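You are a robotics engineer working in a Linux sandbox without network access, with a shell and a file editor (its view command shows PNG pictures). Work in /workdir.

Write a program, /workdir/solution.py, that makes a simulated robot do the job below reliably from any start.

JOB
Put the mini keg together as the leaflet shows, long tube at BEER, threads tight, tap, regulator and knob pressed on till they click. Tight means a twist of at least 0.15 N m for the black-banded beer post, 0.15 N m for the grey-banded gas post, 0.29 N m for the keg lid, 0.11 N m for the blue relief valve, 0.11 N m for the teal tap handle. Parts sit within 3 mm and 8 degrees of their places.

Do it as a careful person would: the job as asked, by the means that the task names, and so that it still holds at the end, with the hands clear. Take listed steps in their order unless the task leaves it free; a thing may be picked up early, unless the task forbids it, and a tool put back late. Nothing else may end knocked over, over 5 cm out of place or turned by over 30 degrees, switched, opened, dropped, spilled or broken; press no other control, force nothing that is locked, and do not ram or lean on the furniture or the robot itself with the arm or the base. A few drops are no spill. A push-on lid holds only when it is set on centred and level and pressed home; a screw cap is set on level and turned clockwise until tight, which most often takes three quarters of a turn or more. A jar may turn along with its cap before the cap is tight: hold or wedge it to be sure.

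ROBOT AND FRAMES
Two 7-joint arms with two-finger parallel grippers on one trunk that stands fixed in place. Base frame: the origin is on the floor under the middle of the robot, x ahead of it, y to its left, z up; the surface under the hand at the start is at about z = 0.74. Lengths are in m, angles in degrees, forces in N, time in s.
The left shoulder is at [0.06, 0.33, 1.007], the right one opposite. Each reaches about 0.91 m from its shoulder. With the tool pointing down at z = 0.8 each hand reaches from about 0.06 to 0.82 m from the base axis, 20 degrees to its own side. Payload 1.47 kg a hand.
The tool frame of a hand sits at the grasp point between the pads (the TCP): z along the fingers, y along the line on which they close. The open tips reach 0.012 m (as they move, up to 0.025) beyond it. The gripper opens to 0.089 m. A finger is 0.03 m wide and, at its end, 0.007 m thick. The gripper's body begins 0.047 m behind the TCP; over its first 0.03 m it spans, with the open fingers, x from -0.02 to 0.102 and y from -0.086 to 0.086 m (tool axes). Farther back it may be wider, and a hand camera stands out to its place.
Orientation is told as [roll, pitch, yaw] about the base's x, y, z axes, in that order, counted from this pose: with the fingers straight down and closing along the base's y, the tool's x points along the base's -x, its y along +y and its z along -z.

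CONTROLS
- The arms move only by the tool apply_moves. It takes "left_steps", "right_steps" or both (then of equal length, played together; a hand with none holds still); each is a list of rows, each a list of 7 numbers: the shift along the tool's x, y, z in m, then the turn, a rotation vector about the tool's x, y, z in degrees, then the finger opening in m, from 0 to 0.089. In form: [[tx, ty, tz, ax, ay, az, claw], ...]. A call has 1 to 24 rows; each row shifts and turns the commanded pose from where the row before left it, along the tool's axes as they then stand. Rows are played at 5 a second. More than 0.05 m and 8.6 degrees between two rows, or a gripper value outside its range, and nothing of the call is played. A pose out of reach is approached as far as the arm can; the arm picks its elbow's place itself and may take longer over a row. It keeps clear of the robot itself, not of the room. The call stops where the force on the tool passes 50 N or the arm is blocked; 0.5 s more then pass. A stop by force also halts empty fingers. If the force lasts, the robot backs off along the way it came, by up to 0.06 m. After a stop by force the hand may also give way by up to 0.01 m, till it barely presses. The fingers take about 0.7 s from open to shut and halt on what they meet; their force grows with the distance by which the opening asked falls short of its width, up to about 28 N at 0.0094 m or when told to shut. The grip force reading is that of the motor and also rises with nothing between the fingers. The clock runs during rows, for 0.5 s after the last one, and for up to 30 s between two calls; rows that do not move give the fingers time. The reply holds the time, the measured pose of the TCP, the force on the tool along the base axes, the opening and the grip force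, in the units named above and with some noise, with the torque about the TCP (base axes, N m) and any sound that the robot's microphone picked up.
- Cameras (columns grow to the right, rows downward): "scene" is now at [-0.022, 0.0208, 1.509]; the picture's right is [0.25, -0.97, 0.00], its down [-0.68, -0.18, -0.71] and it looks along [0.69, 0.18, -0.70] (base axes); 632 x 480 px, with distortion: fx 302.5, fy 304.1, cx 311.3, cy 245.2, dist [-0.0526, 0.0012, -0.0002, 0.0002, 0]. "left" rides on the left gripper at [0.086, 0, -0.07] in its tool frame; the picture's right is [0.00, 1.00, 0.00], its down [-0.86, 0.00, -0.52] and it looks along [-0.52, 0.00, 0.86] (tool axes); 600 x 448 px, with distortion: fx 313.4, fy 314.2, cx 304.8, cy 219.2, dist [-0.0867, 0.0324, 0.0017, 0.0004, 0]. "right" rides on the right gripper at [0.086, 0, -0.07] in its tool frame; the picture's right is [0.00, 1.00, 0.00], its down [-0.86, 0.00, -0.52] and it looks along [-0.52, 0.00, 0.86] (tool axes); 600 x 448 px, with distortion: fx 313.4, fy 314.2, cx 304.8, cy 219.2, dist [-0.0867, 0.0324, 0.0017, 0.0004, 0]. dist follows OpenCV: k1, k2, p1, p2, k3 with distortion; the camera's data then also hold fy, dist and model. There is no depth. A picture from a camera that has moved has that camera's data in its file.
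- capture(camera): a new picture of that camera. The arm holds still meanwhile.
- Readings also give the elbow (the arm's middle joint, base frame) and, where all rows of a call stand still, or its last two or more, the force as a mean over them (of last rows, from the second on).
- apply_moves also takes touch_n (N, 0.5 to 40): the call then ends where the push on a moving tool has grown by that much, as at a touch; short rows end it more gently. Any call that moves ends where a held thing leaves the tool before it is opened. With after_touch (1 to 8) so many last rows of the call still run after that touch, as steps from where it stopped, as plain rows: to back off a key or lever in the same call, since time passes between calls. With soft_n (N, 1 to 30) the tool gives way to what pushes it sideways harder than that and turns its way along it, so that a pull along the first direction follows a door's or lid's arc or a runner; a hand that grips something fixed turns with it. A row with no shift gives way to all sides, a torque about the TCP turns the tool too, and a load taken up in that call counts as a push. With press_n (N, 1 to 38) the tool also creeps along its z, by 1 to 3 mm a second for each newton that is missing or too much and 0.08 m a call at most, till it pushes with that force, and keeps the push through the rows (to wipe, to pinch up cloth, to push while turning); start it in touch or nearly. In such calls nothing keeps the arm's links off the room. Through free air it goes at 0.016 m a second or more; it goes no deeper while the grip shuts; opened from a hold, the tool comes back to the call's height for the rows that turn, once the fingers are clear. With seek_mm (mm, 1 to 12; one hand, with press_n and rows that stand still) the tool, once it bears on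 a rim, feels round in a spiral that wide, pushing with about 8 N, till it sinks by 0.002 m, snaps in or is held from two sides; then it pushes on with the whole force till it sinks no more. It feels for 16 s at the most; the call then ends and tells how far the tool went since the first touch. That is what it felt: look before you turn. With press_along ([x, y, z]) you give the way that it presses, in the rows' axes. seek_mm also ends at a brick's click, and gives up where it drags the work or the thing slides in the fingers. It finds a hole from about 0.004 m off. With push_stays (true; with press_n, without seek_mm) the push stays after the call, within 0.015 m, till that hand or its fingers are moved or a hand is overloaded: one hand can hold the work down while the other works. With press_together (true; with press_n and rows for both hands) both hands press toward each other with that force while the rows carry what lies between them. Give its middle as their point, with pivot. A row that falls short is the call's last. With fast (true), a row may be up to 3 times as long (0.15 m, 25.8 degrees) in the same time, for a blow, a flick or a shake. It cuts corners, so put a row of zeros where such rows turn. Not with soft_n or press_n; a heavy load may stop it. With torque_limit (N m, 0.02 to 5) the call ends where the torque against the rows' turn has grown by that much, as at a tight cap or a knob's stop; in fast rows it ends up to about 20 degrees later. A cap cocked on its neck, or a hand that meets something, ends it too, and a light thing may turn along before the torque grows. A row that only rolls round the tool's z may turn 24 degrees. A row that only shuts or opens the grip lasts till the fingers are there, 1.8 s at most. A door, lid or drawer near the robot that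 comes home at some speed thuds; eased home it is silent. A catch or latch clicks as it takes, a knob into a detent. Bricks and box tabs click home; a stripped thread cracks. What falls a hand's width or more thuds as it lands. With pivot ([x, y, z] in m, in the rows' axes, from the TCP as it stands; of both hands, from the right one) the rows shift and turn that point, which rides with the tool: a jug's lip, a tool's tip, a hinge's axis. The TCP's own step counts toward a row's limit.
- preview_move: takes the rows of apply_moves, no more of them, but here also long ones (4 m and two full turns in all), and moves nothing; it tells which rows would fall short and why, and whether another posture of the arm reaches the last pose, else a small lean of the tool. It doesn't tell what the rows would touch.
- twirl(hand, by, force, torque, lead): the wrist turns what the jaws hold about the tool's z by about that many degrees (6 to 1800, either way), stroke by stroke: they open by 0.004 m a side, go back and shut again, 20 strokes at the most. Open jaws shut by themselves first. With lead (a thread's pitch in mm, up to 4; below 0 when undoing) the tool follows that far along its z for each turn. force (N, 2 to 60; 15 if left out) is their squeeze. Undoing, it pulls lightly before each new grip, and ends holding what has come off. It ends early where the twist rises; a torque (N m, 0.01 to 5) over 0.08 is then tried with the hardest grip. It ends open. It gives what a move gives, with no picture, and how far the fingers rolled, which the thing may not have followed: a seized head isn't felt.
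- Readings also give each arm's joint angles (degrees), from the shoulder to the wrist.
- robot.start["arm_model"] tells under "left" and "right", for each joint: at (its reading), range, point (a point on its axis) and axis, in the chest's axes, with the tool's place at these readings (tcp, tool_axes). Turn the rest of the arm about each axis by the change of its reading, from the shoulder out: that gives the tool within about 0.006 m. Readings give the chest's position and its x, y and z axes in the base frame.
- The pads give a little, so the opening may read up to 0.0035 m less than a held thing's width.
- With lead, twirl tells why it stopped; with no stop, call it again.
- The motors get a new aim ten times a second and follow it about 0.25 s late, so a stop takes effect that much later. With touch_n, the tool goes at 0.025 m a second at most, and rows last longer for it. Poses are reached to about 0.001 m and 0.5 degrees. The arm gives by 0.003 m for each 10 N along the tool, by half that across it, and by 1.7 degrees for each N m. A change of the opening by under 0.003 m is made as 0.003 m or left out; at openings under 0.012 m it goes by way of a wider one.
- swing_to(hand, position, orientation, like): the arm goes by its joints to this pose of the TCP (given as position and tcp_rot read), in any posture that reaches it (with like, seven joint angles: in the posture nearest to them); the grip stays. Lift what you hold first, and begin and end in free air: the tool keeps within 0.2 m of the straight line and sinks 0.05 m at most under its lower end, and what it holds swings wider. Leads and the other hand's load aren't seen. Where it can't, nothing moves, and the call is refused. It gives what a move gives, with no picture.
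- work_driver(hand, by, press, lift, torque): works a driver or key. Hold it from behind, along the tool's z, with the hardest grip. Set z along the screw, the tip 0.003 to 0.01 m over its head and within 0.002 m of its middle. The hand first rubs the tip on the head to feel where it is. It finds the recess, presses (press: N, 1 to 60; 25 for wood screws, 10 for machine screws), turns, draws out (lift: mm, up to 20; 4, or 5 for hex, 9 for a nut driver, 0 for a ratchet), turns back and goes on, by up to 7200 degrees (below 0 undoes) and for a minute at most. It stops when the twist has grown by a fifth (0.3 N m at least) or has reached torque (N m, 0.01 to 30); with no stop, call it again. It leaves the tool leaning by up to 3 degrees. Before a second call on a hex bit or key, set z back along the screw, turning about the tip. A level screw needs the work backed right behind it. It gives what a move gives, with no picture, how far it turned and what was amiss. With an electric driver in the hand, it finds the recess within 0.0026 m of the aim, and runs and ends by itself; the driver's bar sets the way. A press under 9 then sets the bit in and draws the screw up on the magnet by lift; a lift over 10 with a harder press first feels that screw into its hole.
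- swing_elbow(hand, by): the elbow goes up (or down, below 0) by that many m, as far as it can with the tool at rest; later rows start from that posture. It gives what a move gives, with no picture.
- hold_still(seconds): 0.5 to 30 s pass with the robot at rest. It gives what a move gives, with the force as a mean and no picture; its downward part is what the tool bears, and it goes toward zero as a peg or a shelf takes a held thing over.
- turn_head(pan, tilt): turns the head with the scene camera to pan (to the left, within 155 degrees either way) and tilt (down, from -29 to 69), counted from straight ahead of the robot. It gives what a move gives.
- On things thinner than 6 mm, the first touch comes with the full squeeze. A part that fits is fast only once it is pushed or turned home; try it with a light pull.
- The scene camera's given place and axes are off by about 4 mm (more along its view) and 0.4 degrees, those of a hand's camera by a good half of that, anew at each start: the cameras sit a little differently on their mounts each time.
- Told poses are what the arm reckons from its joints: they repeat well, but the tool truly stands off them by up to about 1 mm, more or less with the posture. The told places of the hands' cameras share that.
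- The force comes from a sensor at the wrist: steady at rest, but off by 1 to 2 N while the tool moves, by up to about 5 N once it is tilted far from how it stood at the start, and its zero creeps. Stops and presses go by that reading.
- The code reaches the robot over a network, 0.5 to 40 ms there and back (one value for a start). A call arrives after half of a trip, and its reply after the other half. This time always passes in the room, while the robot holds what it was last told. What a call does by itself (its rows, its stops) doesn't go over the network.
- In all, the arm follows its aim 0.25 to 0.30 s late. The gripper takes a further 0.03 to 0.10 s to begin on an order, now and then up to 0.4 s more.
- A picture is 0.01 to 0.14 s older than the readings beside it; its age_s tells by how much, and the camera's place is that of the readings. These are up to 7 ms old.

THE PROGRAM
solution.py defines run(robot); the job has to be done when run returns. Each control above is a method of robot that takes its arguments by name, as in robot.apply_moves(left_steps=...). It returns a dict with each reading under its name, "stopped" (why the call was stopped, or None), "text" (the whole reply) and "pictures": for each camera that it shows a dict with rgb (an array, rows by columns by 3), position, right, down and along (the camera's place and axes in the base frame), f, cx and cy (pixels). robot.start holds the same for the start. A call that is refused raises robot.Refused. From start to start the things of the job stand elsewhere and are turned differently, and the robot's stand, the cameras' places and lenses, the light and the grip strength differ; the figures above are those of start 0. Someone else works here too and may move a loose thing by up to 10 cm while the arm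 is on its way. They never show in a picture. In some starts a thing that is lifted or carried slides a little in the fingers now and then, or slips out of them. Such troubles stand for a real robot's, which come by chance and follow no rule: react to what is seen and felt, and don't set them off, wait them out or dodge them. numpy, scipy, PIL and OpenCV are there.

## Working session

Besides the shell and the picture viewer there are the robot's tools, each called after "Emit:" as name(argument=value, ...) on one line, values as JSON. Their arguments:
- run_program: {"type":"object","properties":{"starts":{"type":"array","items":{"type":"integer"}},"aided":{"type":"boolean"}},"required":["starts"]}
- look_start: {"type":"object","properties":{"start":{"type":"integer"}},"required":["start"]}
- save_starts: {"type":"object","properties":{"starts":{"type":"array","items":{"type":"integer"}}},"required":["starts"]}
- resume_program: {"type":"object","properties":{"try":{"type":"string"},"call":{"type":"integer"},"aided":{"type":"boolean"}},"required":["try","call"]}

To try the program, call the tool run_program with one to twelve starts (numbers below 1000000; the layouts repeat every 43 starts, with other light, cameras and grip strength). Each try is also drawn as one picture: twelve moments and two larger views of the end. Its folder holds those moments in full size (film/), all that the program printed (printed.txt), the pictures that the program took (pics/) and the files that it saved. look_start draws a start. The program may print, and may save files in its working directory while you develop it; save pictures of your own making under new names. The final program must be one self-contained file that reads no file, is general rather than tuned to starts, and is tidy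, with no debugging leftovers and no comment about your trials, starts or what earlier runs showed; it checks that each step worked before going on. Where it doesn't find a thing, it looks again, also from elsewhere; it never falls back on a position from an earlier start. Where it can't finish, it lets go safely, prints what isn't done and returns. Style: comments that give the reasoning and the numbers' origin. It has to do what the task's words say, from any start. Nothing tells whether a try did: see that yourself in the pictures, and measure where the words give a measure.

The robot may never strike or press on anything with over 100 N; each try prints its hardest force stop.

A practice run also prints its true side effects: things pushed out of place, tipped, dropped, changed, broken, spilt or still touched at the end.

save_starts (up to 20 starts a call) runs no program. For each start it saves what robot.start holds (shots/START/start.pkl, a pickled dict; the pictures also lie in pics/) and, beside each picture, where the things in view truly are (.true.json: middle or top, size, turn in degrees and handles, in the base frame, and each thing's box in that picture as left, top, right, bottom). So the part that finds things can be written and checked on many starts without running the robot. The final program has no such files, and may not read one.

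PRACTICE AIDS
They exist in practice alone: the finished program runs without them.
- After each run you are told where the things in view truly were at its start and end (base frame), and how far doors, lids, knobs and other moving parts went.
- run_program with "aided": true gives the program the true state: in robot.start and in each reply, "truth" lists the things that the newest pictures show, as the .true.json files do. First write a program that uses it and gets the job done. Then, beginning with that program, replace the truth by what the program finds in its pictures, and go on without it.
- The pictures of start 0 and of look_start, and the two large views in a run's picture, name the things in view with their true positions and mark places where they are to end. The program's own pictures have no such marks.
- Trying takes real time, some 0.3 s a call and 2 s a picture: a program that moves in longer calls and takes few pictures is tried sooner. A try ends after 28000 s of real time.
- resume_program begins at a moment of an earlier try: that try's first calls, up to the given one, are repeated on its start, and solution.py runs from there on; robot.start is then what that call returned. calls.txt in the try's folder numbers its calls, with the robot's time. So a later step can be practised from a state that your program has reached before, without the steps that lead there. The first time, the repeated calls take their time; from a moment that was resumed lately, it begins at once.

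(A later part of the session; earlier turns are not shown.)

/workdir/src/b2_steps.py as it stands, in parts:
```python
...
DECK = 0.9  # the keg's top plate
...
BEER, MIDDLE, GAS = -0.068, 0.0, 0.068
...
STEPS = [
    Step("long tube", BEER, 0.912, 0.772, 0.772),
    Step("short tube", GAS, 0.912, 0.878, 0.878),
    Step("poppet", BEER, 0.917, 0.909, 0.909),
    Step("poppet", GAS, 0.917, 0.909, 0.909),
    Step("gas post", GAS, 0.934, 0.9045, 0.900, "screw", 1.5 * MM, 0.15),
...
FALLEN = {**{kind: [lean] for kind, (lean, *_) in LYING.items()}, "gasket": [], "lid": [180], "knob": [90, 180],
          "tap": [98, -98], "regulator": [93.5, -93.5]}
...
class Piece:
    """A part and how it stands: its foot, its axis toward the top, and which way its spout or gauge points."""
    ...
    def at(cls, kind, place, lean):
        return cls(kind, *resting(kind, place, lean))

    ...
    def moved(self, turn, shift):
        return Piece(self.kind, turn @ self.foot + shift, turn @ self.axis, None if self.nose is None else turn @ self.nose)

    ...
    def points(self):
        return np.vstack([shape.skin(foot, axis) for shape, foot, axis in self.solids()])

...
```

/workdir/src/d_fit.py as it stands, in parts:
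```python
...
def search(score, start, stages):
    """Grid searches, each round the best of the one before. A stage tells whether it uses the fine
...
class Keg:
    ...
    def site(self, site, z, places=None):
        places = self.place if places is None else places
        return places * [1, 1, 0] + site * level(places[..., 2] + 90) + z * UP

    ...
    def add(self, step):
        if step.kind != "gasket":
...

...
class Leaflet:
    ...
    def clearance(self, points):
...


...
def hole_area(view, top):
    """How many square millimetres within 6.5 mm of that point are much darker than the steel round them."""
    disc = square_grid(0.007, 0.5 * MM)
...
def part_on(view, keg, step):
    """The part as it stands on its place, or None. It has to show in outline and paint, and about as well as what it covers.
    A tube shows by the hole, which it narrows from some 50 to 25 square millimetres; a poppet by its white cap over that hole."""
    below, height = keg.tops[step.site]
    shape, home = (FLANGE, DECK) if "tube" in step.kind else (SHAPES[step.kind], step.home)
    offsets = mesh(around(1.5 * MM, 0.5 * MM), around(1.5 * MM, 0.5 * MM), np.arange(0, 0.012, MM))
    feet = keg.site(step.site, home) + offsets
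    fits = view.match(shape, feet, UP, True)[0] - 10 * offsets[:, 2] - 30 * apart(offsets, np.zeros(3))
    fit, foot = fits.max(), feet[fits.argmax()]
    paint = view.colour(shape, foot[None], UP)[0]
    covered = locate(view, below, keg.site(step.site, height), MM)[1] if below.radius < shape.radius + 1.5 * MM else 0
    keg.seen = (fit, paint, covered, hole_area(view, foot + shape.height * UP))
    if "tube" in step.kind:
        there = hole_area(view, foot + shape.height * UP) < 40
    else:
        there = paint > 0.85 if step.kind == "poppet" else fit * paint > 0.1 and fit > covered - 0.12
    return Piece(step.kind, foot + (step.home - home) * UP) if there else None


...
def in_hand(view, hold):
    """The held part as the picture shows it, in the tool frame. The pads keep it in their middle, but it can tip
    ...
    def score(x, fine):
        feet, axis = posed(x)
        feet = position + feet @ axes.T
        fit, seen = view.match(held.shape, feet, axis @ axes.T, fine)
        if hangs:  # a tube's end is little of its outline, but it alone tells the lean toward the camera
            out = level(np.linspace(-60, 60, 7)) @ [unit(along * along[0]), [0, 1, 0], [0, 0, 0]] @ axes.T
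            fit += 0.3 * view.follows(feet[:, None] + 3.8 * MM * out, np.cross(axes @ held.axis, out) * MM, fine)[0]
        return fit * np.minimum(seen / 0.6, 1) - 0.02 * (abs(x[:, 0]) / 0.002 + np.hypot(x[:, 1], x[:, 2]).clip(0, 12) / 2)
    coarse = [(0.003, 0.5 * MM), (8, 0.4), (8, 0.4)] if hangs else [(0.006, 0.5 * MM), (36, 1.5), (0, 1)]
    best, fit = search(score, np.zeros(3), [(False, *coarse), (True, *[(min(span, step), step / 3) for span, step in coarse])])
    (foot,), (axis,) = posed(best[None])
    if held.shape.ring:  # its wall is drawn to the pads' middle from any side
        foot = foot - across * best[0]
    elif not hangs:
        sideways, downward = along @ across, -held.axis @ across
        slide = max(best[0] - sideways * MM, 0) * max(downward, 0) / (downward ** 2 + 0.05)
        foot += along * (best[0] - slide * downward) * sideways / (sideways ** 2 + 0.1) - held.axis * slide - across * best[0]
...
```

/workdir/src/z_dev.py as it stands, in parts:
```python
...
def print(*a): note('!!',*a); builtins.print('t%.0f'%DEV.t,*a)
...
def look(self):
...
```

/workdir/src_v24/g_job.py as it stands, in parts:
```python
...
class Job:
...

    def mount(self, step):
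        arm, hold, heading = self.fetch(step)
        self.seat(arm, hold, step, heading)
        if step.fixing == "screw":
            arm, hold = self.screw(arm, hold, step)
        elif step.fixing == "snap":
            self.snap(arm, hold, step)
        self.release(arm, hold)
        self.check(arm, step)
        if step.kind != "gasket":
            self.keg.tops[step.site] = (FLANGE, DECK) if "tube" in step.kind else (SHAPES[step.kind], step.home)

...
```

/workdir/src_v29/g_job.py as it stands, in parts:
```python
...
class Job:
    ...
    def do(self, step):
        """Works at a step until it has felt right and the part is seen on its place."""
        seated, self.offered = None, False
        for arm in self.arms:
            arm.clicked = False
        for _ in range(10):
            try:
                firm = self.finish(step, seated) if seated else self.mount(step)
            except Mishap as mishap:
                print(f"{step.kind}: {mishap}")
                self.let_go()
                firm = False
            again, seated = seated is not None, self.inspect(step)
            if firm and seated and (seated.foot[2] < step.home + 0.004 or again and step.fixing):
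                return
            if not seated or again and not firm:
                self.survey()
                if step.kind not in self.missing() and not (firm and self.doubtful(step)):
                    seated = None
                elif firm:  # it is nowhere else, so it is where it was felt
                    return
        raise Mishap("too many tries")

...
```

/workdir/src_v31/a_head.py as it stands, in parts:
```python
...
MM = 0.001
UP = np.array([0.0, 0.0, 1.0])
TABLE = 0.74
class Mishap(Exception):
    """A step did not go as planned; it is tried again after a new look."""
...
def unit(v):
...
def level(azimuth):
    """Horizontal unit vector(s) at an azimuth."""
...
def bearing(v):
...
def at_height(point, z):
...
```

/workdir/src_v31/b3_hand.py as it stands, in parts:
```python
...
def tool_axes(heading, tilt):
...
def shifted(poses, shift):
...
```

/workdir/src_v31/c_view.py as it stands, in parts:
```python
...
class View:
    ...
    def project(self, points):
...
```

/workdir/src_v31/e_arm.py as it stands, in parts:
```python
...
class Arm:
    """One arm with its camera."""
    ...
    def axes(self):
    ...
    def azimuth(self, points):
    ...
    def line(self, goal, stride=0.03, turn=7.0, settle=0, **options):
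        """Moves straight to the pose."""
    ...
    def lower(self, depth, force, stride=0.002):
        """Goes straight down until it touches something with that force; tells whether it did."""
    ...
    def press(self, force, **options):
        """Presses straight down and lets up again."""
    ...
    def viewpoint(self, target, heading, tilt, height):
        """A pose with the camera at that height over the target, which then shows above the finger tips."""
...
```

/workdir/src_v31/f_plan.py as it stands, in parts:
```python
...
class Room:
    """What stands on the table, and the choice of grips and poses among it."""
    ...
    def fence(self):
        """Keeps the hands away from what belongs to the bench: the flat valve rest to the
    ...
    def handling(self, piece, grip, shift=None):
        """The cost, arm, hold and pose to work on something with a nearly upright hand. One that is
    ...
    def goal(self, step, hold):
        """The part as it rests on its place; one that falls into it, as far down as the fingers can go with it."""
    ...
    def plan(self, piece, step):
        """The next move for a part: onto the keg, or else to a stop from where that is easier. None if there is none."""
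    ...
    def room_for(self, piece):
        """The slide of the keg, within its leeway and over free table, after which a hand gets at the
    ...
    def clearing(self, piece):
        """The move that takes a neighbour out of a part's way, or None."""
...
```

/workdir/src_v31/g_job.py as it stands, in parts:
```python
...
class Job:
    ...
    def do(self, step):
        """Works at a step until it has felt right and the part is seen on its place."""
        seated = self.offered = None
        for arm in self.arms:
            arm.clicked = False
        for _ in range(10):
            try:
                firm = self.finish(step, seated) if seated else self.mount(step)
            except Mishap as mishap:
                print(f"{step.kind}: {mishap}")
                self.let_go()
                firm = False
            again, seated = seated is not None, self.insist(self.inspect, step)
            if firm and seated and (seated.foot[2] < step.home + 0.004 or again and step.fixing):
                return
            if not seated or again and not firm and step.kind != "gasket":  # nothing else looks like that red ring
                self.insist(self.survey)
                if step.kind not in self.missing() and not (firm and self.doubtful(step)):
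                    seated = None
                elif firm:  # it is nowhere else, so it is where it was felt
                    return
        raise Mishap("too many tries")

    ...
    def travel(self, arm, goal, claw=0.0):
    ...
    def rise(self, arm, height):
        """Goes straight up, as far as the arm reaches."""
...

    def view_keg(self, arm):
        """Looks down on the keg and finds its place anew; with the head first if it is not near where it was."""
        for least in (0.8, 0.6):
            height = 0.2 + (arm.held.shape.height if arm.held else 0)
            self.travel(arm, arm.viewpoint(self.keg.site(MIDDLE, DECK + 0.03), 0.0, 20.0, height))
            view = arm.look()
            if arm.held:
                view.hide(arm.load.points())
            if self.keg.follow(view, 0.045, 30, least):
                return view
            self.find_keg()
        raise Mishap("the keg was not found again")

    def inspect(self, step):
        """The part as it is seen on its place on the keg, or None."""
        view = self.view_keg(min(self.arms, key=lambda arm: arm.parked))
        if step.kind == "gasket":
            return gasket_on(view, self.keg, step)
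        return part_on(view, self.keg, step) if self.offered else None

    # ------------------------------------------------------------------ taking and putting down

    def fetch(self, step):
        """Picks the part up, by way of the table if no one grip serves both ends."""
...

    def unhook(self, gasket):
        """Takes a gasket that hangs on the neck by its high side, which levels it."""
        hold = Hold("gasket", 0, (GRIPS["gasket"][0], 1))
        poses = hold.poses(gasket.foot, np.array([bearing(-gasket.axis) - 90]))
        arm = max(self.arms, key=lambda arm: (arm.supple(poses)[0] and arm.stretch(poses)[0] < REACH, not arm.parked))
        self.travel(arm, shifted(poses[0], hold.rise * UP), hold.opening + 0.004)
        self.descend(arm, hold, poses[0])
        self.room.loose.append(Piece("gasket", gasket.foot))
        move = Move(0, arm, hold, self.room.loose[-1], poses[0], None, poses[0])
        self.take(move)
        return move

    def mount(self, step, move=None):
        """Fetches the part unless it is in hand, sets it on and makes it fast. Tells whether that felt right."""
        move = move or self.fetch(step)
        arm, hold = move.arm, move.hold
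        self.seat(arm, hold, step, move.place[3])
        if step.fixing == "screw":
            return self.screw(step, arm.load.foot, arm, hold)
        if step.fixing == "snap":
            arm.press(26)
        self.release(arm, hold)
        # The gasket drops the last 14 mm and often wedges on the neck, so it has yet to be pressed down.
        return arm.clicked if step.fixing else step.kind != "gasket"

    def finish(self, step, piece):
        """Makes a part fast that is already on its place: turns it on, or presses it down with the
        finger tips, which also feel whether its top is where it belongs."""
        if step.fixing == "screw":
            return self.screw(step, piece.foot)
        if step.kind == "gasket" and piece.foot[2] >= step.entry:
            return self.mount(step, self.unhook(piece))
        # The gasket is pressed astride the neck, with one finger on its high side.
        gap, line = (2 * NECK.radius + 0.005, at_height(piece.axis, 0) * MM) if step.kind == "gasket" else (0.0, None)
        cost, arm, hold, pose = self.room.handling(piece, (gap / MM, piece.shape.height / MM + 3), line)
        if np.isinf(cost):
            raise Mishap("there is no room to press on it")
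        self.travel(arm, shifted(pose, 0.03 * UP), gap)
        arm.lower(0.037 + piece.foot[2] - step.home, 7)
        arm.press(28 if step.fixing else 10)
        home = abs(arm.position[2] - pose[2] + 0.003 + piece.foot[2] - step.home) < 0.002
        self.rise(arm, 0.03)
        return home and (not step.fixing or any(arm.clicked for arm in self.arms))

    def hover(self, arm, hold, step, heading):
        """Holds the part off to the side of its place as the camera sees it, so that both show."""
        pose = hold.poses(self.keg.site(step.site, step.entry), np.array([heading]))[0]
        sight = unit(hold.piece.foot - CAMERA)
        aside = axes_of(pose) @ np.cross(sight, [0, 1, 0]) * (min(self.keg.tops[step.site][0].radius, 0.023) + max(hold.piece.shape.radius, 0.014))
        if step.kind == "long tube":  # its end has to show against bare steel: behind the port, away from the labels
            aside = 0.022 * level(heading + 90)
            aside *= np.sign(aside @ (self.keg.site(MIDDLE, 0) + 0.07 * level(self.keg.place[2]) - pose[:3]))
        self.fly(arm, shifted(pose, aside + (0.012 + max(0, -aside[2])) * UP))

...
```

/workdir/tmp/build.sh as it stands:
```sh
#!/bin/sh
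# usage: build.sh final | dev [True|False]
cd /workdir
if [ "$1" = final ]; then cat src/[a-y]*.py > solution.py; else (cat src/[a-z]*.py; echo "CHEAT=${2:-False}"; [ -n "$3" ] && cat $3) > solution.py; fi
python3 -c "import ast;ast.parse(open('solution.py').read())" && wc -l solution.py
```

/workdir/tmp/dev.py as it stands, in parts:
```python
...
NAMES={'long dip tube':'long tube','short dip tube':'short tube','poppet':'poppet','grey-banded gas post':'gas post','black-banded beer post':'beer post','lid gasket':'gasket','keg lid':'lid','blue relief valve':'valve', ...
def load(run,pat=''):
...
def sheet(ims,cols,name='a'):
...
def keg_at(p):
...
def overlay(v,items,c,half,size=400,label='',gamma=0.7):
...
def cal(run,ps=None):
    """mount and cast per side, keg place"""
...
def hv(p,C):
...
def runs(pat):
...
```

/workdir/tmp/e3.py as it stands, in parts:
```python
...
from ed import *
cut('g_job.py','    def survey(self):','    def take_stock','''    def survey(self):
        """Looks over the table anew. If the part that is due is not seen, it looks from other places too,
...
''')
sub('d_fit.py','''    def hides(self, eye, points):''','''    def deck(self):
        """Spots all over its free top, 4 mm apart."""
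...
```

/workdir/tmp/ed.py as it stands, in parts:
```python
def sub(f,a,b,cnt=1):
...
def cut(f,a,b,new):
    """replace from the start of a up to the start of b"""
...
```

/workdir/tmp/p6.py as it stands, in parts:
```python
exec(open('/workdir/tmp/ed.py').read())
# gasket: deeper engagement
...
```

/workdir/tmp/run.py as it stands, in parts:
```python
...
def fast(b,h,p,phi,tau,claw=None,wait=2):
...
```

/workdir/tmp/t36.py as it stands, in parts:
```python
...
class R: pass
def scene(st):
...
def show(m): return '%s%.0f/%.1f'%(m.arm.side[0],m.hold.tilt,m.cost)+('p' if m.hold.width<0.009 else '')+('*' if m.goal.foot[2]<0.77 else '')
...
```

```bash
cd /workdir; python3 - <<'E'
exec(open('tmp/ed.py').read())
sub('g_job.py','''            if not seated or again and not firm and step.kind != "gasket":  # nothing else looks like that red ring
''','''            if not seated or again and not firm:
''')
cut('g_job.py','    def view_keg','            view = arm.look()\n            if arm.held','''    def view_keg(self, arm, aslant=False):
        """Looks down on the keg and finds its place anew; with the head first if it is not near where it was."""
        for least in (0.8, 0.6):
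            target, height = self.keg.site(MIDDLE, DECK + 0.03), 0.2 + (arm.held.shape.height if arm.held else 0)
            self.travel(arm, arm.viewpoint(target, *((arm.azimuth(target), 50.0, 0.15) if aslant else (0.0, 20.0, height))))
''')
sub('g_job.py','''        view = self.view_keg(min(self.arms, key=lambda arm: arm.parked))
''','''        view = self.view_keg(min(self.arms, key=lambda arm: arm.parked), aslant=step.kind == "gasket")
''')
cut('g_job.py','    def unhook','        arm, hold = move.arm, move.hold\n        self.seat','''    def mount(self, step):
        """Fetches the part, sets it on and makes it fast. Tells whether that felt right."""
        move = self.fetch(step)
''')
sub('g_job.py','''        # The gasket drops the last 14 mm and often wedges on the neck, so it has yet to be pressed down.
        return arm.clicked if step.fixing else step.kind != "gasket"
''','''        return arm.clicked or not step.fixing
''')
cut('g_job.py','        if step.kind == "gasket" and piece.foot[2] >= step.entry','        arm.press(28 if','''        if step.kind == "gasket":
            return self.wipe_down(step, piece)
        arm, pose = self.fingertips_over(piece.foot + (piece.shape.height + 0.003) * UP)
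        arm.lower(0.037 + piece.foot[2] - step.home, 7)
''')
sub('g_job.py','''    def hover(self''','''    def fingertips_over(self, point, shift=None):
        """Brings shut fingers to 30 mm over the point. Gives the arm and its pose with the tips at that point."""
        cost, arm, _, pose = self.room.handling(Piece("lid", point), (0, 0), shift)
        if np.isinf(cost):
            raise Mishap("there is no room to press on it")
        self.travel(arm, shifted(pose, 0.03 * UP))
        return arm, pose

    def wipe_down(self, step, gasket):
        """The gasket drops the last 14 mm and may stick on the neck. The finger tips press on
        its high side and slide outward till they, 14 mm thick, go down beside the neck."""
        out = -unit(at_height(gasket.axis, 0))
        if out.any():
            arm, _ = self.fingertips_over(self.keg.site(MIDDLE, step.entry + 0.002) + 0.024 * out, 0.008 * out)
            arm.lower(0.034, 3)
            arm.line(shifted(arm.pose, 0.008 * out), MM, settle=4, press_n=5, press_along=(arm.axes.T @ -UP).tolist())
            self.rise(arm, 0.035)
        return True

    def hover(self''')
E
grep -n "def finish" -A22 src/g_job.py; grep -n "CHECK\|TRUE\|SET\|sight:\|== plan\|!!" runs/030_start9/log.txt | head -40
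```

```text
370:    def finish(self, step, piece):
371-        """Makes a part fast that is already on its place: turns it on, or presses it down with the
372-        finger tips, which also feel whether its top is where it belongs."""
373-        if step.fixing == "screw":
374-            return self.screw(step, piece.foot)
375-        if step.kind == "gasket":
376-            return self.wipe_down(step, piece)
377-        arm, pose = self.fingertips_over(piece.foot + (piece.shape.height + 0.003) * UP)
378-        arm.lower(0.037 + piece.foot[2] - step.home, 7)
379-        arm.press(28 if step.fixing else 10)
380-        home = abs(arm.position[2] - pose[2] + 0.003 + piece.foot[2] - step.home) < 0.002
381-        self.rise(arm, 0.03)
382-        return home and (not step.fixing or any(arm.clicked for arm in self.arms))
383-
384-    def fingertips_over(self, point, shift=None):
385-        """Brings shut fingers to 30 mm over the point. Gives the arm and its pose with the tips at that point."""
386-        cost, arm, _, pose = self.room.handling(Piece("lid", point), (0, 0), shift)
387-        if np.isinf(cost):
388-            raise Mishap("there is no room to press on it")
389-        self.travel(arm, shifted(pose, 0.03 * UP))
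390-        return arm, pose
391-
392-    def wipe_down(self, step, gasket):
35:== plan long tube left cost 3.9 tilt 30 width 14 pick [  0.7245   0.2435   0.9141 322.5     30.    ] place [  0.6483  -0.1648   0.9426 322.5     30.    ]
44:      sight: in hand moved [-1.4 -2.3 -0.8] lean -0.2 0.9 keg moved [0. 0.] site None true-believed [ 0.7  1.4 -0.7] tilt 1
50:      sight: in hand moved [ 0.1 -0.3  0.1] lean -0.1 1.1 keg moved [0. 0.] site None true-believed [ 0.8  1.9 -1. ] tilt 1
56:      SET True aim err [0.4 2.6] foot z 0.7772
62:      TRUE [-0.9 -0.6  0. ] tilt 0 yaw -105.0
63:      CHECK long tube [0. 0. 0.] [ 0.56  0.98  0.57 30.92]
64:== plan short tube left cost 3.3 tilt 15 width 14 pick [ 0.696   0.1257  0.799   0.     15.    ] place [  0.6503  -0.0302   0.9415 307.5     15.    ]
73:      sight: in hand moved [-2.6  5.3 -1.1] lean 2.4 -8.4 keg moved [0. 0.] site [ 0.4 -0.1] true-believed [ 1.7 -1.7 -0.7] tilt 1
113:      SET False aim err [-2.8  0.7] foot z 0.9127
121:      sight: in hand moved [-3.1  0.7 -1.2] lean 4.5 -9.6 keg moved [ 0.2 -0.1] site [ 0.4 -0.1] true-believed [ 2.5 -2.1 -0.6] tilt 1
162:      SET False aim err [-3.9  0.1] foot z 0.9003
167:      sight: in hand moved [-1.6 -1.5 -0.5] lean 3.3 -7.2 keg moved [-0.3 -0.3] site [0.4 0.1] true-believed [ 3.7 -3.1 -1.1] tilt 9
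172:      SET False aim err [-3.8 -0.8] foot z 0.8993
177:      sight: in hand moved [-4.5  1.7 -2.8] lean 8.1 -9.9 keg moved [0.2 0.5] site [ 0.2 -0.1] true-believed [ 8.4 -2.8 -1.4] tilt 17
180:      sight: in hand moved [-5.3 -4.8 -3.1] lean 6.1 -2.3 keg moved [-0.3  0.1] site [0.7 0.3] true-believed [12.1 -1.2 -1.2] tilt 24
185:      SET False aim err [2.1 0.1] foot z 0.8946
193:      sight: in hand moved [-0.8 -0.7 -0.6] lean 0.8 -1.2 keg moved [0.3 0. ] site [0.2 0.2] true-believed [12.8  0.1  1.6] tilt 33
198:      SET False aim err [-0.5  2.3] foot z 0.8940
203:      sight: in hand moved [-0.8 -0.8 -0.6] lean 0.1 -0.0 keg moved [ 0.2 -0.5] site [0.  0.4] true-believed [14.1  0.7  2.9] tilt 38
208:      SET True aim err [-0.6 -1.4] foot z 0.8839
214:      TRUE [  6.3 -17.7  16. ] tilt 66 yaw 68.0
215:!! NOT HOME short tube [  6.3 -17.7  16. ] 66
216:      CHECK short tube [ 0.5 -1.   0. ] [ 0.18  0.84  0.22 21.  ]
217:== plan poppet left cost 5.9 tilt 25 width 12 pick [  0.7345   0.0988   0.7989 307.5     25.    ] place [  0.6505  -0.1659   0.9479 315.      25.    ]
226:      sight: in hand moved [0.1 0.  0. ] lean 1.1 0.0 keg moved [0. 0.] site [0.5 0.1] true-believed [-0.4  1.   0.3] tilt 0
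231:      SET True aim err [-0.7 -0.3] foot z 0.9091
237:      TRUE [ 0.3 -0.7  0. ] tilt 0 yaw -79.0
238:      CHECK poppet [ 0.5 -0.5  1. ] [ 0.57  0.98  0.   33.57]
239:== plan poppet left cost 4.4 tilt 10 width 12 pick [  0.7321   0.1465   0.7971 330.      10.    ] place [  0.6501  -0.0302   0.9461 330.      10.    ]
248:      sight: in hand moved [0. 0. 0.] lean -0.0 0.0 keg moved [-0.2 -0.6] site [0. 0.] true-believed [ 0.2  0.2 -0.1] tilt 0
288:      SET False aim err [-3.2  0.2] foot z 0.9175
296:      sight: in hand moved [0. 0. 0.] lean 0.0 0.0 keg moved [-0.2 -0.7] site [0. 0.] true-believed [ 0.4  0.7 -0.1] tilt 0
301:      SET True aim err [-0.1 -0.5] foot z 0.9084
307:      TRUE [-1.4 -0.6 -5. ] tilt 0 yaw -84.0
308:!! NOT HOME poppet [-1.4 -0.6 -5. ] 0
309:      CHECK poppet [-1.5 -0.5  0. ] [ 0.56  0.96  0.   36.57]
310:== plan gas post left cost 4.4 tilt -20 width 25 pick [  0.5146  -0.0756   0.779  180.     -20.    ] place [  0.6503  -0.0301   0.9435 105.     -20.    ]
320:      sight: in hand moved [1.2 0.  2. ] lean 1.6 0.0 keg moved [ 0.1 -1.3] site [-0.6  1.4] true-believed [ 1.1 -0.3 -0.7] tilt 3
325:      SET True aim err [ 2.3 -0.1] foot z 0.9044
366:      TRUE [ 0.5 -1.4  0. ] tilt 0 yaw 149.0
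```

```bash
cd /workdir; cat > tmp/t64.py <<'E'
exec(open('/workdir/tmp/dev.py').read())
run=sys.argv[1]; ims=[]
ps=load(run); C=cal(run,ps); print(C)
for p in ps:
    if not re.search(sys.argv[2],p['tag']): continue
    v=hv(p,C); k=keg_at(p); items=[]
    if p['held']:
        q=Piece(*p['held']).moved(v.hand[1],v.hand[0]); items=[(q.shape,q.foot,q.axis)]; c=v.project(q.middle); half=70
    else: c=v.project(k.site(GAS,0.91)); half=50
    ims.append(overlay(v,items,c,half,size=380,label=p['no']+' '+p['tag']))
sheet(ims[:int(sys.argv[3])],4)
E
python3 tmp/t64.py 030_start9 "(sight|view_keg) (long|short)" 8; sed -n 64,125p runs/030_start9/log.txt | cut -c1-170 | grep -v "set_on\|lower" 
```

```text
{'right': (array([ 0.0021, -0.0015, -0.0001, -0.0019, -0.0034, -0.0028]), array([-0.0359, -0.0624], dtype=float32)), 'keg': array([ 0.6506, -0.0986,  0.0507]), 'left': (array([ 0.0017,  0.    , -0.0042, -0.001 ,  0.0008,  0.0034]), array([-0.0371, -0.0445], dtype=float32))}
== plan short tube left cost 3.3 tilt 15 width 14 pick [ 0.696   0.1257  0.799   0.     15.    ] place [  0.6503  -0.0302   0.9415 307.5     15.    ]
#54 t117.1 l fly n10 fast=1.0 0.6951 0.1257 0.8337 h0.1 t15.0 F-0.1,-0.2,0.8  g28.0/0 q3=-13 q7=17 
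#55   pic 021 approach short tube
      confirm err [1. 1. 0.] nose None moved 2.0
#56 t119.6 l descend n9 touch_=5.0 0.6964 0.1252 0.7987 h0.1 t15.0 F-0.1,0.0,0.9  g28.0/0 q3=-12 q7=17 
#57 t120.5 l grasp n1  0.6964 0.1252 0.7987 h0.2 t15.0 F-0.1,0.0,1.0  g13.2/25 q3=-12 q7=17 
#58 t121.5 l rise n2  0.6959 0.1251 0.8337 h0.2 t14.9 F-0.3,-0.2,0.5  g13.2/25 q3=-13 q7=18 
#59 t125.4 l fly n17  0.6373 -0.0133 0.9922 h-52.4 t15.2 F-0.3,0.6,1.4  g13.2/25 q3=2 q7=-26 
#60   pic 022 sight short tube
      sight: in hand moved [-2.6  5.3 -1.1] lean 2.4 -8.4 keg moved [0. 0.] site [ 0.4 -0.1] true-believed [ 1.7 -1.7 -0.7] tilt 1
      SET False aim err [-2.8  0.7] foot z 0.9127
#100 t177.6 l seat n1  0.6573 -0.0287 0.9710 h-52.6 t17.6 F-0.3,0.6,1.6  g13.2/25 q3=4 q7=-26 
#101 t178.9 l seat n4 touch_=7.0 0.6574 -0.0285 0.9787 h-52.6 t17.6 F-0.2,1.1,1.0  g13.2/25 q3=4 q7=-26 
#102 t182.1 l fly n13  0.5891 -0.0997 1.0730 h0.2 t20.2 F-0.4,0.1,0.9  g13.2/25 q3=-9 q7=44 
#103   pic 023 view_keg short tube
      keg [ 0.6506 -0.0984  0.1707] err [0.6 1.6] yaw -90.0
#104 t187.3 l fly n13  0.6420 -0.0109 0.9900 h-52.3 t17.4 F-0.2,0.8,1.3  g13.2/25 q3=4 q7=-26 
#105   pic 024 sight short tube
      sight: in hand moved [-3.1  0.7 -1.2] lean 4.5 -9.6 keg moved [ 0.2 -0.1] site [ 0.4 -0.1] true-believed [ 2.5 -2.1 -0.6] tilt 1
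```

View /workdir/tmp/a.png

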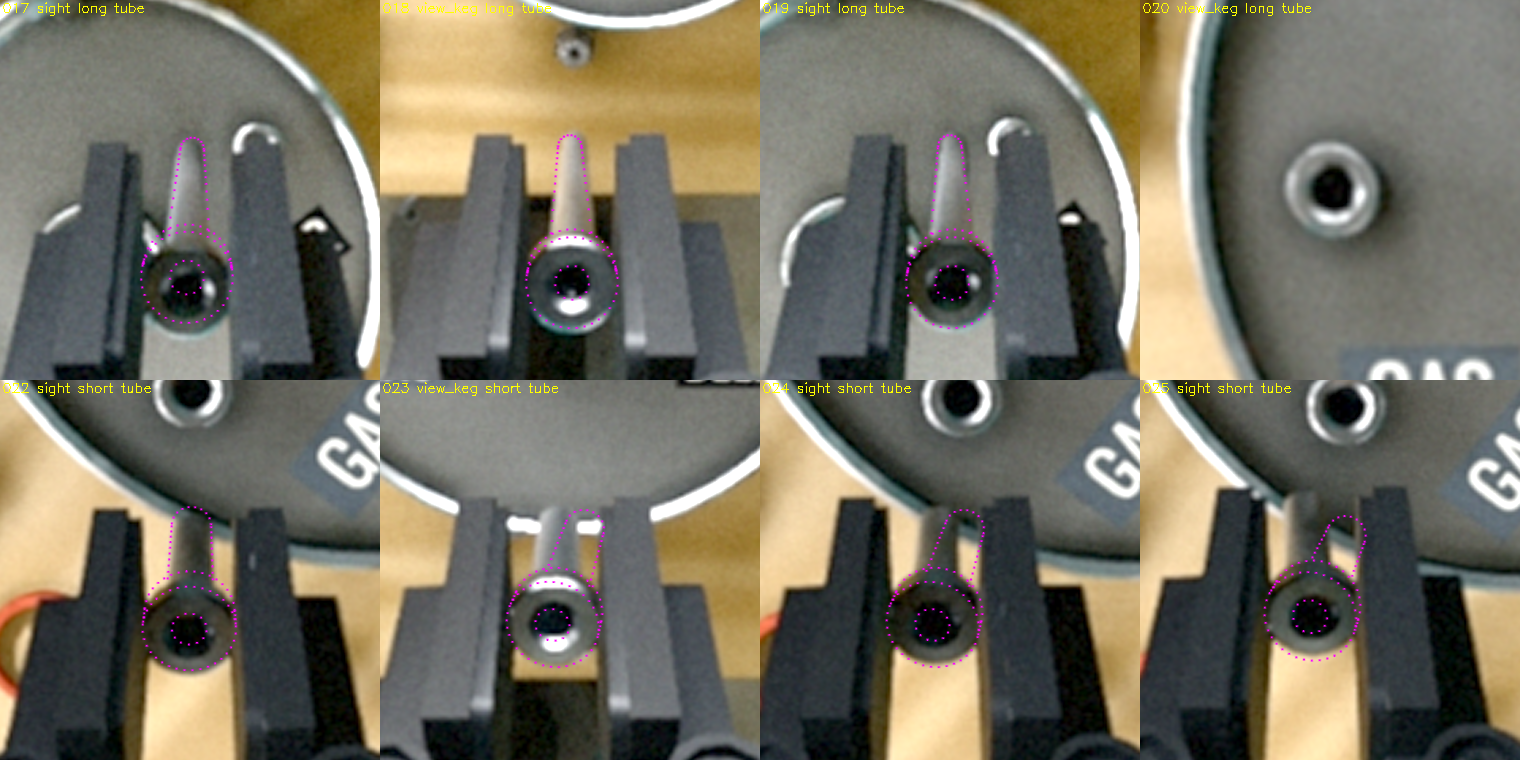

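```bash
cd /workdir; cat > tmp/t65.py <<'E'
exec(open('/workdir/tmp/dev.py').read())
import os
f='/workdir/tmp/tubes.pkl'
if not os.path.exists(f) or len(sys.argv)>2:
    S=[]
    for run in runs('0[2-9]*'):
        try: ps=load(run); C=cal(run,ps)
        except Exception as e: continue
        last=None
        for p in ps:
            if p['tag'].startswith('approach'): last=None
            if re.search('sight .*tube',p['tag']) and p.get('held') and p.get('lowest'):
                t=[t for t in p['truth'] or [] if NAMES.get(t['name'])==p['held'][0]]
                if t: S.append((run,p,C,t[0],last is None))
                last=p
    pickle.dump(S,open(f,'wb'))
S=pickle.load(open(f,'rb')); print(len(S))
class H: pass
ims=[]; E=[]
for run,p,C,t,first in S:
    if not first: continue
    v=hv(p,C); h=H(); h.piece=Piece(*p['held']); h.lowest=p['lowest']
    q=in_hand(v,h); pos,ax=v.hand; w=q.moved(ax,pos); w0=h.piece.moved(ax,pos)
    A=tool_axes(bearing(ax[:,1])+90,0.).T
    e=A@(np.array(t['centre'])-w.middle)*1000; e0=A@(np.array(t['centre'])-w0.middle)*1000
    lean=np.degrees((A@w.axis)[:2]); bad=abs(np.hypot(*lean)-t['tilt'])*np.pi/180*w.shape.height*1000
    E.append((q.kind=='long tube',np.hypot(*e[:2]),bad,np.hypot(*e0[:2])))
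    if bad>2.2 or np.hypot(*e[:2])>1.8:
        print(run,p['no'],q.kind,'tilt',t['tilt'],'lean',lean.round(1),'err',e.round(1),'prior err',e0.round(1),'fit %.2f'%v.fit)
        ims.append(overlay(v,[(w.shape,w.foot,w.axis)],v.project(w.middle),60,size=260,label=run+' '+p['no']))
E=np.array(E)
for k in (0,1): m=E[:,0]==k; print(k,m.sum(),'rms mid %.2f lean %.2f prior %.2f'%tuple(np.sqrt((E[m,1:]**2).mean(0))))
if ims: sheet(ims[:18],6)
E
python3 tmp/t65.py
```

```text
56
027_start2 036 short tube tilt 1 lean [ 0.1 -0.5] err [ 1.8 -0.2 -0.6] prior err [-0.5 -0.  -0.6] fit 0.75
029_start13 017 long tube tilt 0 lean [0.6 0.6] err [-0.   0.4  0.1] prior err [ 0.2 -0.2  0.1] fit 0.48
029_start6 017 long tube tilt 0 lean [ 0.9 -0.9] err [ 0.3  0.5 -0.6] prior err [ 0.7  1.6 -0.6] fit 0.70
029_start9 017 long tube tilt 1 lean [-0.2  1.1] err [ 0.4  2.4 -0.2] prior err [ 0.6  1.1 -0.2] fit 0.49
030_start11 017 long tube tilt 1 lean [ 0.4 -0.8] err [-1.3 -2.4  0.3] prior err [-1.1 -1.4  0.3] fit 0.54
030_start9 022 short tube tilt 1 lean [ 2.2 -8.3] err [ 1.7 -1.7  0.2] prior err [-0.3  0.7  0. ] fit 0.40
0 23 rms mid 1.04 lean 1.24 prior 1.26
1 24 rms mid 1.12 lean 1.23 prior 1.04
```

```bash
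cd /workdir; grep -h "CHECK .*tube" runs/02[7-9]*/log.txt runs/030*/log.txt | sed 's/.*CHECK //; s/\[[^]]*\] //' | tr -s ' ' | tr '\n' ';' | cut -c1-3000; echo; python3 - <<'E'
exec(open('/workdir/tmp/ed.py').read())
sub('d_fit.py','''        return fit * np.minimum(seen / 0.6, 1) - 0.02 * (abs(x[:, 0]) / 0.002 + np.hypot(x[:, 1], x[:, 2]).clip(0, 12) / 2)
''','''        return fit * (seen if hangs else np.minimum(seen / 0.6, 1)) - 0.02 * (abs(x[:, 0]) / 0.002 + np.hypot(x[:, 1], x[:, 2]).clip(0, 12) / 2)
''')
E
python3 tmp/t65.py
```

```text
long tube None [0.47 0.98 0.53];short tube None [0.45 0.98 0.52];long tube None [0.24 0.77 0.38];short tube None [0.24 0.77 0.38];short tube None [0.24 0.77 0.38];short tube None [0.24 0.77 0.38];short tube None [0.24 0.77 0.38];short tube None [0.24 0.77 0.38];short tube None [0.24 0.77 0.38];short tube None [0.24 0.77 0.38];short tube None [0.24 0.77 0.38];long tube None [0.23 0.7 0.32];short tube None [-0.03 0.84 -0. ];short tube None [0.37 0.79 0.45];long tube None [0.48 0.94 0.57];short tube None [0.36 0.93 0.51];long tube [ 0.46 0.98 0.54 25.27];short tube [ 0.38 0.98 0.43 18.92];long tube [ 0.51 0.98 0.56 22.73];short tube [ 0.39 0.98 0.39 15.42];long tube [ 0.48 0.98 0.5 29.91];short tube [ 0.44 0.98 0.48 16.36];long tube [ 0.48 0.95 0.52 26.68];short tube [ 0.5 0.98 0.5 19.47];long tube None [ 0.44 0.97 0.54 37.75];short tube [ 0.44 0.98 0.51 23.79];long tube [ 0.51 0.98 0.52 29.39];short tube [ 0.45 0.98 0.48 20.27];long tube [ 0.51 0.97 0.55 26.11];short tube [ 0.5 0.97 0.51 21.04];long tube [ 0.52 0.98 0.57 28.33];short tube [ 0.44 0.98 0.47 23.99];long tube [ 0.45 0.98 0.54 30.75];short tube [ 0.45 0.98 0.52 23.81];long tube [ 0.39 0.98 0.5 29.99];short tube [ 0.4 0.98 0.46 20.38];long tube [ 0.5 0.98 0.49 24.72];short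 tube [ 0.46 0.98 0.47 21.91];long tube [ 0.47 0.98 0.5 34.64];short tube [ 0.48 0.98 0.48 17.2 ];long tube [ 0.43 0.98 0.54 27.4 ];short tube [ 0.42 0.98 0.43 21.57];short tube [ 0.46 0.98 0.48 21.16];short tube [ 0.4 0.98 0.4 18.76];short tube [ 0.43 0.98 0.47 21.59];long tube [ 0.49 0.98 0.51 24.19];short tube [ 0.34 0.91 0.43 18.13];long tube [ 0.53 0.98 0.59 25.86];short tube [ 0.52 0.98 0.5 25. ];long tube [ 0.54 0.98 0.6 33.5 ];short tube [ 0.48 0.98 0.48 24.83];long tube [ 0.48 0.98 0.58 22.98];short tube [ 0.39 0.98 0.42 21.56];long tube [ 0.46 0.98 0.5 24.91];short tube [ 0.41 0.98 0.45 18.42];long tube [ 0.56 0.98 0.57 30.92];short tube [ 0.18 0.84 0.22 21. ];

56
027_start2 036 short tube tilt 1 lean [ 0.1 -0.5] err [ 1.8 -0.2 -0.6] prior err [-0.5 -0.  -0.6] fit 0.59
029_start6 017 long tube tilt 0 lean [ 0.8 -0.9] err [ 0.1  0.5 -0.6] prior err [ 0.7  1.6 -0.6] fit 0.57
029_start9 017 long tube tilt 1 lean [-0.2  1.1] err [ 0.4  2.4 -0.2] prior err [ 0.6  1.1 -0.2] fit 0.36
030_start11 017 long tube tilt 1 lean [ 0.4 -0.8] err [-1.3 -2.4  0.3] prior err [-1.1 -1.4  0.3] fit 0.41
0 23 rms mid 0.92 lean 0.50 prior 1.26
1 24 rms mid 1.12 lean 1.09 prior 1.04
```

```bash
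cd /workdir; python3 - <<'E'
exec(open('/workdir/tmp/ed.py').read())
sub('d_fit.py','''[(0.003, 0.5 * MM), (8, 0.4), (8, 0.4)] if hangs''','''[(0.003, 0.5 * MM), (1.15 / held.shape.height, 0.06 / held.shape.height), (8, 0.4)] if hangs''')
sub('d_fit.py','''        there = hole_area(view, foot + shape.height * UP) < 40''','''        there = fit > 0.27 and hole_area(view, foot + shape.height * UP) < 40''')
E
python3 tmp/t65.py; grep -n "valve\|!!" runs/030_start9/log.txt | cut -c1-220 | sed -n 1,70p
```

```text
56
029_start0 028 short tube tilt 1 lean [22.5  1.8] err [7.7 1.  0.9] prior err [ 0.3  0.5 -0.4] fit 0.27
029_start6 017 long tube tilt 0 lean [ 0.8 -0.9] err [ 0.2  0.5 -0.6] prior err [ 0.7  1.6 -0.6] fit 0.57
029_start9 017 long tube tilt 1 lean [-0.2  1.1] err [ 0.4  2.4 -0.2] prior err [ 0.6  1.1 -0.2] fit 0.36
030_start11 017 long tube tilt 1 lean [ 0.4 -0.8] err [-1.3 -2.4  0.3] prior err [-1.1 -1.4  0.3] fit 0.41
030_start9 022 short tube tilt 1 lean [29.1  1.6] err [9.8 1.2 2.3] prior err [-0.3  0.7  0. ] fit 0.29
0 23 rms mid 2.74 lean 5.08 prior 1.26
1 24 rms mid 1.13 lean 1.08 prior 1.04
34:stock [('long tube', [0.727, 0.242, 0.748], 0), ('short tube', [0.696, 0.126, 0.74], 0), ('poppet', [0.735, 0.098, 0.76], 0), ('poppet', [0.732, 0.146, 0.76], 0), ('beer post', [0.53, 0.067, 0.74], 0), ('gas post', [0
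215:!! NOT HOME short tube [  6.3 -17.7  16. ] 66
308:!! NOT HOME poppet [-1.4 -0.6 -5. ] 0
496:== plan valve left cost 4.2 tilt 25 width 21 pick [  0.7766   0.0309   0.7765 300.      25.    ] place [ 0.6489 -0.0991  0.9585  0.     25.    ]
500:#411   pic 054 approach valve
501:!! valve: it is no longer where it was
505:#415   pic 055 view_keg valve
507:      CHECK valve None 0.98
509:#417   pic 056 sweep valve
511:#419   pic 057 sweep valve
513:#421   pic 058 sweep valve
515:#423   pic 059 sweep valve
519:#427   pic 060 sweep valve
521:#429   pic 061 sweep valve
523:#431   pic 062 sweep valve
525:#433   pic 063 sweep valve
526:!! LYING valve [0.777, -0.051, 0.751] 90 MISSED
527:stock [('valve', [0.778, -0.048, 0.74], 0), ('tap', [0.702, -0.253, 0.74], 0), ('regulator', [0.772, -0.368, 0.74], 0), ('handle', [0.508, -0.403, 0.74], 0), ('knob', [0.564, -0.413, 0.74], 0)] keg [ 0.6503 -0.0988 -
528:!! no plan valve [0.127 0.051 0.74 ]
539:#444   pic 064 view_keg valve
541:== plan valve left cost 8.9 tilt 55 width 21 pick [  0.7739  -0.0339   0.7741 285.      55.    ] place [  0.6348  -0.1004   0.9561 285.      55.    ]
544:#447   pic 065 approach valve
546:!! BAD CONFIRM valve
547:!! no plan valve [0.139 0.054 0.751]
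548:!! valve: no hand gets at it
552:#451   pic 066 view_keg valve
554:      CHECK valve None 0.98
557:#454   pic 067 sweep valve
559:#456   pic 068 sweep valve
561:#458   pic 069 sweep valve
563:#460   pic 070 sweep valve
566:#463   pic 071 sweep valve
568:#465   pic 072 sweep valve
570:#467   pic 073 sweep valve
572:#469   pic 074 sweep valve
573:!! LYING valve [0.777, -0.051, 0.751] 90 MISSED
574:stock [('valve', [0.777, -0.049, 0.74], 0), ('tap', [0.702, -0.253, 0.74], 0), ('regulator', [0.772, -0.37, 0.74], 0), ('handle', [0.508, -0.402, 0.74], 0), ('knob', [0.564, -0.413, 0.74], 0)] keg [ 0.6387 -0.1141 -0
575:== plan valve left cost 9.2 tilt 55 width 21 pick [  0.7732  -0.0353   0.7741 285.      55.    ] place [  0.635   -0.1004   0.9561 285.      55.    ]
579:#473   pic 075 approach valve
581:!! BAD CONFIRM valve
582:!! no plan valve [0.139 0.054 0.751]
583:!! valve: no hand gets at it
587:#477   pic 076 view_keg valve
589:      CHECK valve None 0.98
592:#480   pic 077 sweep valve
594:#482   pic 078 sweep valve
596:#484   pic 079 sweep valve
598:#486   pic 080 sweep valve
601:#489   pic 081 sweep valve
603:#491   pic 082 sweep valve
605:#493   pic 083 sweep valve
607:#495   pic 084 sweep valve
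608:!! LYING valve [0.777, -0.051, 0.751] 90 MISSED
609:stock [('valve', [0.777, -0.048, 0.74], 0), ('tap', [0.702, -0.253, 0.74], 0), ('regulator', [0.771, -0.37, 0.74], 0), ('handle', [0.508, -0.402, 0.74], 0), ('knob', [0.564, -0.413, 0.74], 0)] keg [ 0.6389 -0.1141 -0
610:== plan valve left cost 9.3 tilt 55 width 21 pick [  0.7732  -0.0346   0.7741 285.      55.    ] place [  0.6352  -0.1004   0.9561 285.      55.    ]
614:#499   pic 085 approach valve
616:!! BAD CONFIRM valve
617:!! no plan valve [0.138 0.054 0.751]
618:!! valve: no hand gets at it
622:#503   pic 086 view_keg valve
624:      CHECK valve None 0.98
626:#505   pic 087 sweep valve
628:#507   pic 088 sweep valve
630:#509   pic 089 sweep valve
632:#511   pic 090 sweep valve
635:#514   pic 091 sweep valve
637:#516   pic 092 sweep valve
639:#518   pic 093 sweep valve
641:#520   pic 094 sweep valve
642:!! LYING valve [0.777, -0.051, 0.751] 90 MISSED
```

```bash
cd /workdir; python3 - <<'E'
exec(open('/workdir/tmp/ed.py').read())
sub('d_fit.py','''[(0.003, 0.5 * MM), (1.15 / held.shape.height, 0.06 / held.shape.height), (8, 0.4)] if hangs''','''[(0.003, 0.5 * MM), (8, 0.4), (8, 0.4)] if hangs''')
E
cat tmp/t36.py; nproc; ls tmp/*.py | tr '\n' ' '; grep -l "room_for" tmp/t*.py
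```

```text
exec(open('/workdir/tmp/dev.py').read())
sys.path.insert(0,'tmp'); from lay import things
class R: pass
def scene(st):
    T=things(st); k=[t for t in T if t['name']=='mini keg']
    r=R(); r.start=pickle.load(open('shots/%d/start.pkl'%st,'rb')); arms=[Arm(r,'right'),Arm(r,'left')]
    room=Room(arms); room.keg.place=np.array([*k[0]['centre'][:2],0.]); room.fence()
    f=room.leaflet.fit([View(r.start['pictures']['scene'])],room.keg.place+[0.215,0,0],0.064,12)
    for t in T:
        if t['name'] in NAMES:
            n=NAMES[t['name']]
            if not t['tilt']: room.loose.append(Piece(n,truefoot(t),UP,level(t['yaw']-90.) if n in NOSES else None))
    if st==21: room.loose.append(Piece('gas post',np.array([0.704,0.096,0.74]))); room.leaflet.place=np.array([0.7642,0.11,0.5])
    room.note_stand(); return room,f
def show(m): return '%s%.0f/%.1f'%(m.arm.side[0],m.hold.tilt,m.cost)+('p' if m.hold.width<0.009 else '')+('*' if m.goal.foot[2]<0.77 else '')
if __name__=='__main__':
  for st in map(int,sys.argv[1:]):
    room,f=scene(st); out=[]; t0=time.time()
    for step in STEPS:
        c=[p for p in room.loose if p.kind==step.kind]
        if c:
            m=room.plan(c[0],step)
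            if not m:
                s=room.room_for(c[0]); out.append('!!%s %s shift %s'%(step.kind,(c[0].foot-room.keg.site(0,0))[:2],s and s[0]))
                if s is not None: room.keg.place=room.keg.place+s[0]; m=room.plan(c[0],step); out.append(show(m) if m else "NONE")
            elif m.cost>6 or m.goal.foot[2]<0.77: out.append(step.kind+':'+show(m))
            room.loose.remove(c[0])
        else: out.append('(no %s)'%step.kind)
        if step.kind!='gasket': room.keg.tops[step.site]=(FLANGE,DECK) if 'tube' in step.kind else (SHAPES[step.kind],step.home)
    print(st,'L%.2f%s'%(f,(room.leaflet.place-room.keg_home*[1,1,0]).round(3)),room.keg_home[:2],'%.0fs'%(time.time()-t0),' '.join(out))
2
tmp/base.py tmp/dev.py tmp/e1.py tmp/e2.py tmp/e3.py tmp/e4.py tmp/e5.py tmp/e6.py tmp/ed.py tmp/exp.py tmp/kegline.py tmp/lay.py tmp/mont.py tmp/p1.py tmp/p2.py tmp/p3.py tmp/p4.py tmp/p5.py tmp/p6.py tmp/run.py tmp/run_hand.py tmp/sel.py tmp/stats.py tmp/t1.py tmp/t10.py tmp/t11.py tmp/t12.py tmp/t13.py tmp/t14.py tmp/t15.py tmp/t16.py tmp/t17.py tmp/t18.py tmp/t19.py tmp/t2.py tmp/t20.py tmp/t21.py tmp/t22.py tmp/t23.py tmp/t24.py tmp/t25.py tmp/t26.py tmp/t27.py tmp/t28.py tmp/t29.py tmp/t3.py tmp/t30.py tmp/t31.py tmp/t32.py tmp/t33.py tmp/t34.py tmp/t35.py tmp/t36.py tmp/t37.py tmp/t38.py tmp/t4.py tmp/t40.py tmp/t41.py tmp/t42.py tmp/t43.py tmp/t44.py tmp/t45.py tmp/t46.py tmp/t47.py tmp/t48.py tmp/t49.py tmp/t49b.py tmp/t5.py tmp/t50.py tmp/t51.py tmp/t52.py tmp/t53.py tmp/t54.py tmp/t55.py tmp/t56.py tmp/t57.py tmp/t58.py tmp/t59.py tmp/t6.py tmp/t60.py tmp/t61.py tmp/t62.py tmp/t63.py tmp/t64.py tmp/t65.py tmp/t7.py tmp/t8.py tmp/t9.py tmp/x1.py tmp/x2.py tmp/t36.py
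```

```bash
cd /workdir; cat > tmp/t66.py <<'E'
__name__='x'; exec(open('/workdir/tmp/t36.py').read())
import copy
def case(seed):
    g=np.random.default_rng(seed); st=int(g.integers(32)); i=int(g.integers(13))
    f='/workdir/tmp/room%d.pkl'%st
    import os
    if not os.path.exists(f):
        room,_=scene(st); pickle.dump((room.keg.place,room.leaflet.place,[(p.kind,p.foot,p.axis,p.nose) for p in room.loose],room.stand,{k:v for k,v in room.arms[0].robot.start.items() if k!='pictures'}),open(f,'wb'))
    kp,lp,loose,stand,start=pickle.load(open(f,'rb'))
    r=R(); r.start=start; room=Room([Arm(r,'right'),Arm(r,'left')]); room.keg.place=kp; room.fence(); room.leaflet.place=lp; room.stand=stand; room.loose=[Piece(*q) for q in loose]
    for step in STEPS[:i]:
        c=[p for p in room.loose if p.kind==step.kind]
        if c: room.loose.remove(c[0])
        room.keg.add(step)
    step=STEPS[i]; c=[p for p in room.loose if p.kind==step.kind]
    if not c: return None
    room.loose.remove(c[0]); o=at_height(c[0].foot,TABLE)
    for _ in range(200):
        p=o+(room.keg_home-o)*g.uniform(0,0.7)*(g.random()<0.6)+level(g.uniform(0,360))*0.1*np.sqrt(g.random())
        lean=g.choice(FALLEN[step.kind]) if FALLEN[step.kind] and (step.kind!='lid' or g.random()<0.3) else 0
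        q=Piece.at(step.kind,np.append(p,g.uniform(0,360)),lean)
        if room.clearance(q.points()[None])[0]>0.001 and p[0]>room.keg_home[0]-0.22: break
    room.loose.append(q); return st,step,room,q
def solve(room,step,q):
    out=[]
    for _ in range(8):
        m=room.plan(q,step)
        if not m:
            s=room.room_for(q)
            if s: room.keg.place=room.keg.place+s[0]; out.append('slide'); continue
            m=room.clearing(q)
            if not m: return False,out
            out.append('clear')
        out.append(show(m))
        if m.goal.foot[2]>TABLE+0.031: return True,out
        room.loose.remove(m.piece); n=Piece.at(m.goal.kind,m.goal.place,m.goal.lean); room.loose.append(n)
        if m.piece is q: q=n
    return False,out
for seed in (range(int(sys.argv[1]),int(sys.argv[2])) if sys.argv[1]!='l' else map(int,sys.argv[2:])):
    c=case(seed)
    if not c: continue
    st,step,room,q=c; t0=time.time(); d=q.middle-room.keg_home
    ok,out=solve(room,step,q)
    print('OK  ' if ok else 'FAIL',seed,'st',st,step.kind,'keg',room.keg_home[:2],'at',d[:2].round(3),'r %.3f'%np.hypot(*d[:2]),'h %.0f lean %.0f'%(q.heading,q.lean),' '.join(out),'%.0fs'%(time.time()-t0),flush=True)
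E
(OMP_NUM_THREADS=1 nohup python3 tmp/t66.py 0 300 > tmp/mc1.txt 2>&1 &); sh tmp/build.sh dev False
```

```text
2136 solution.py
```

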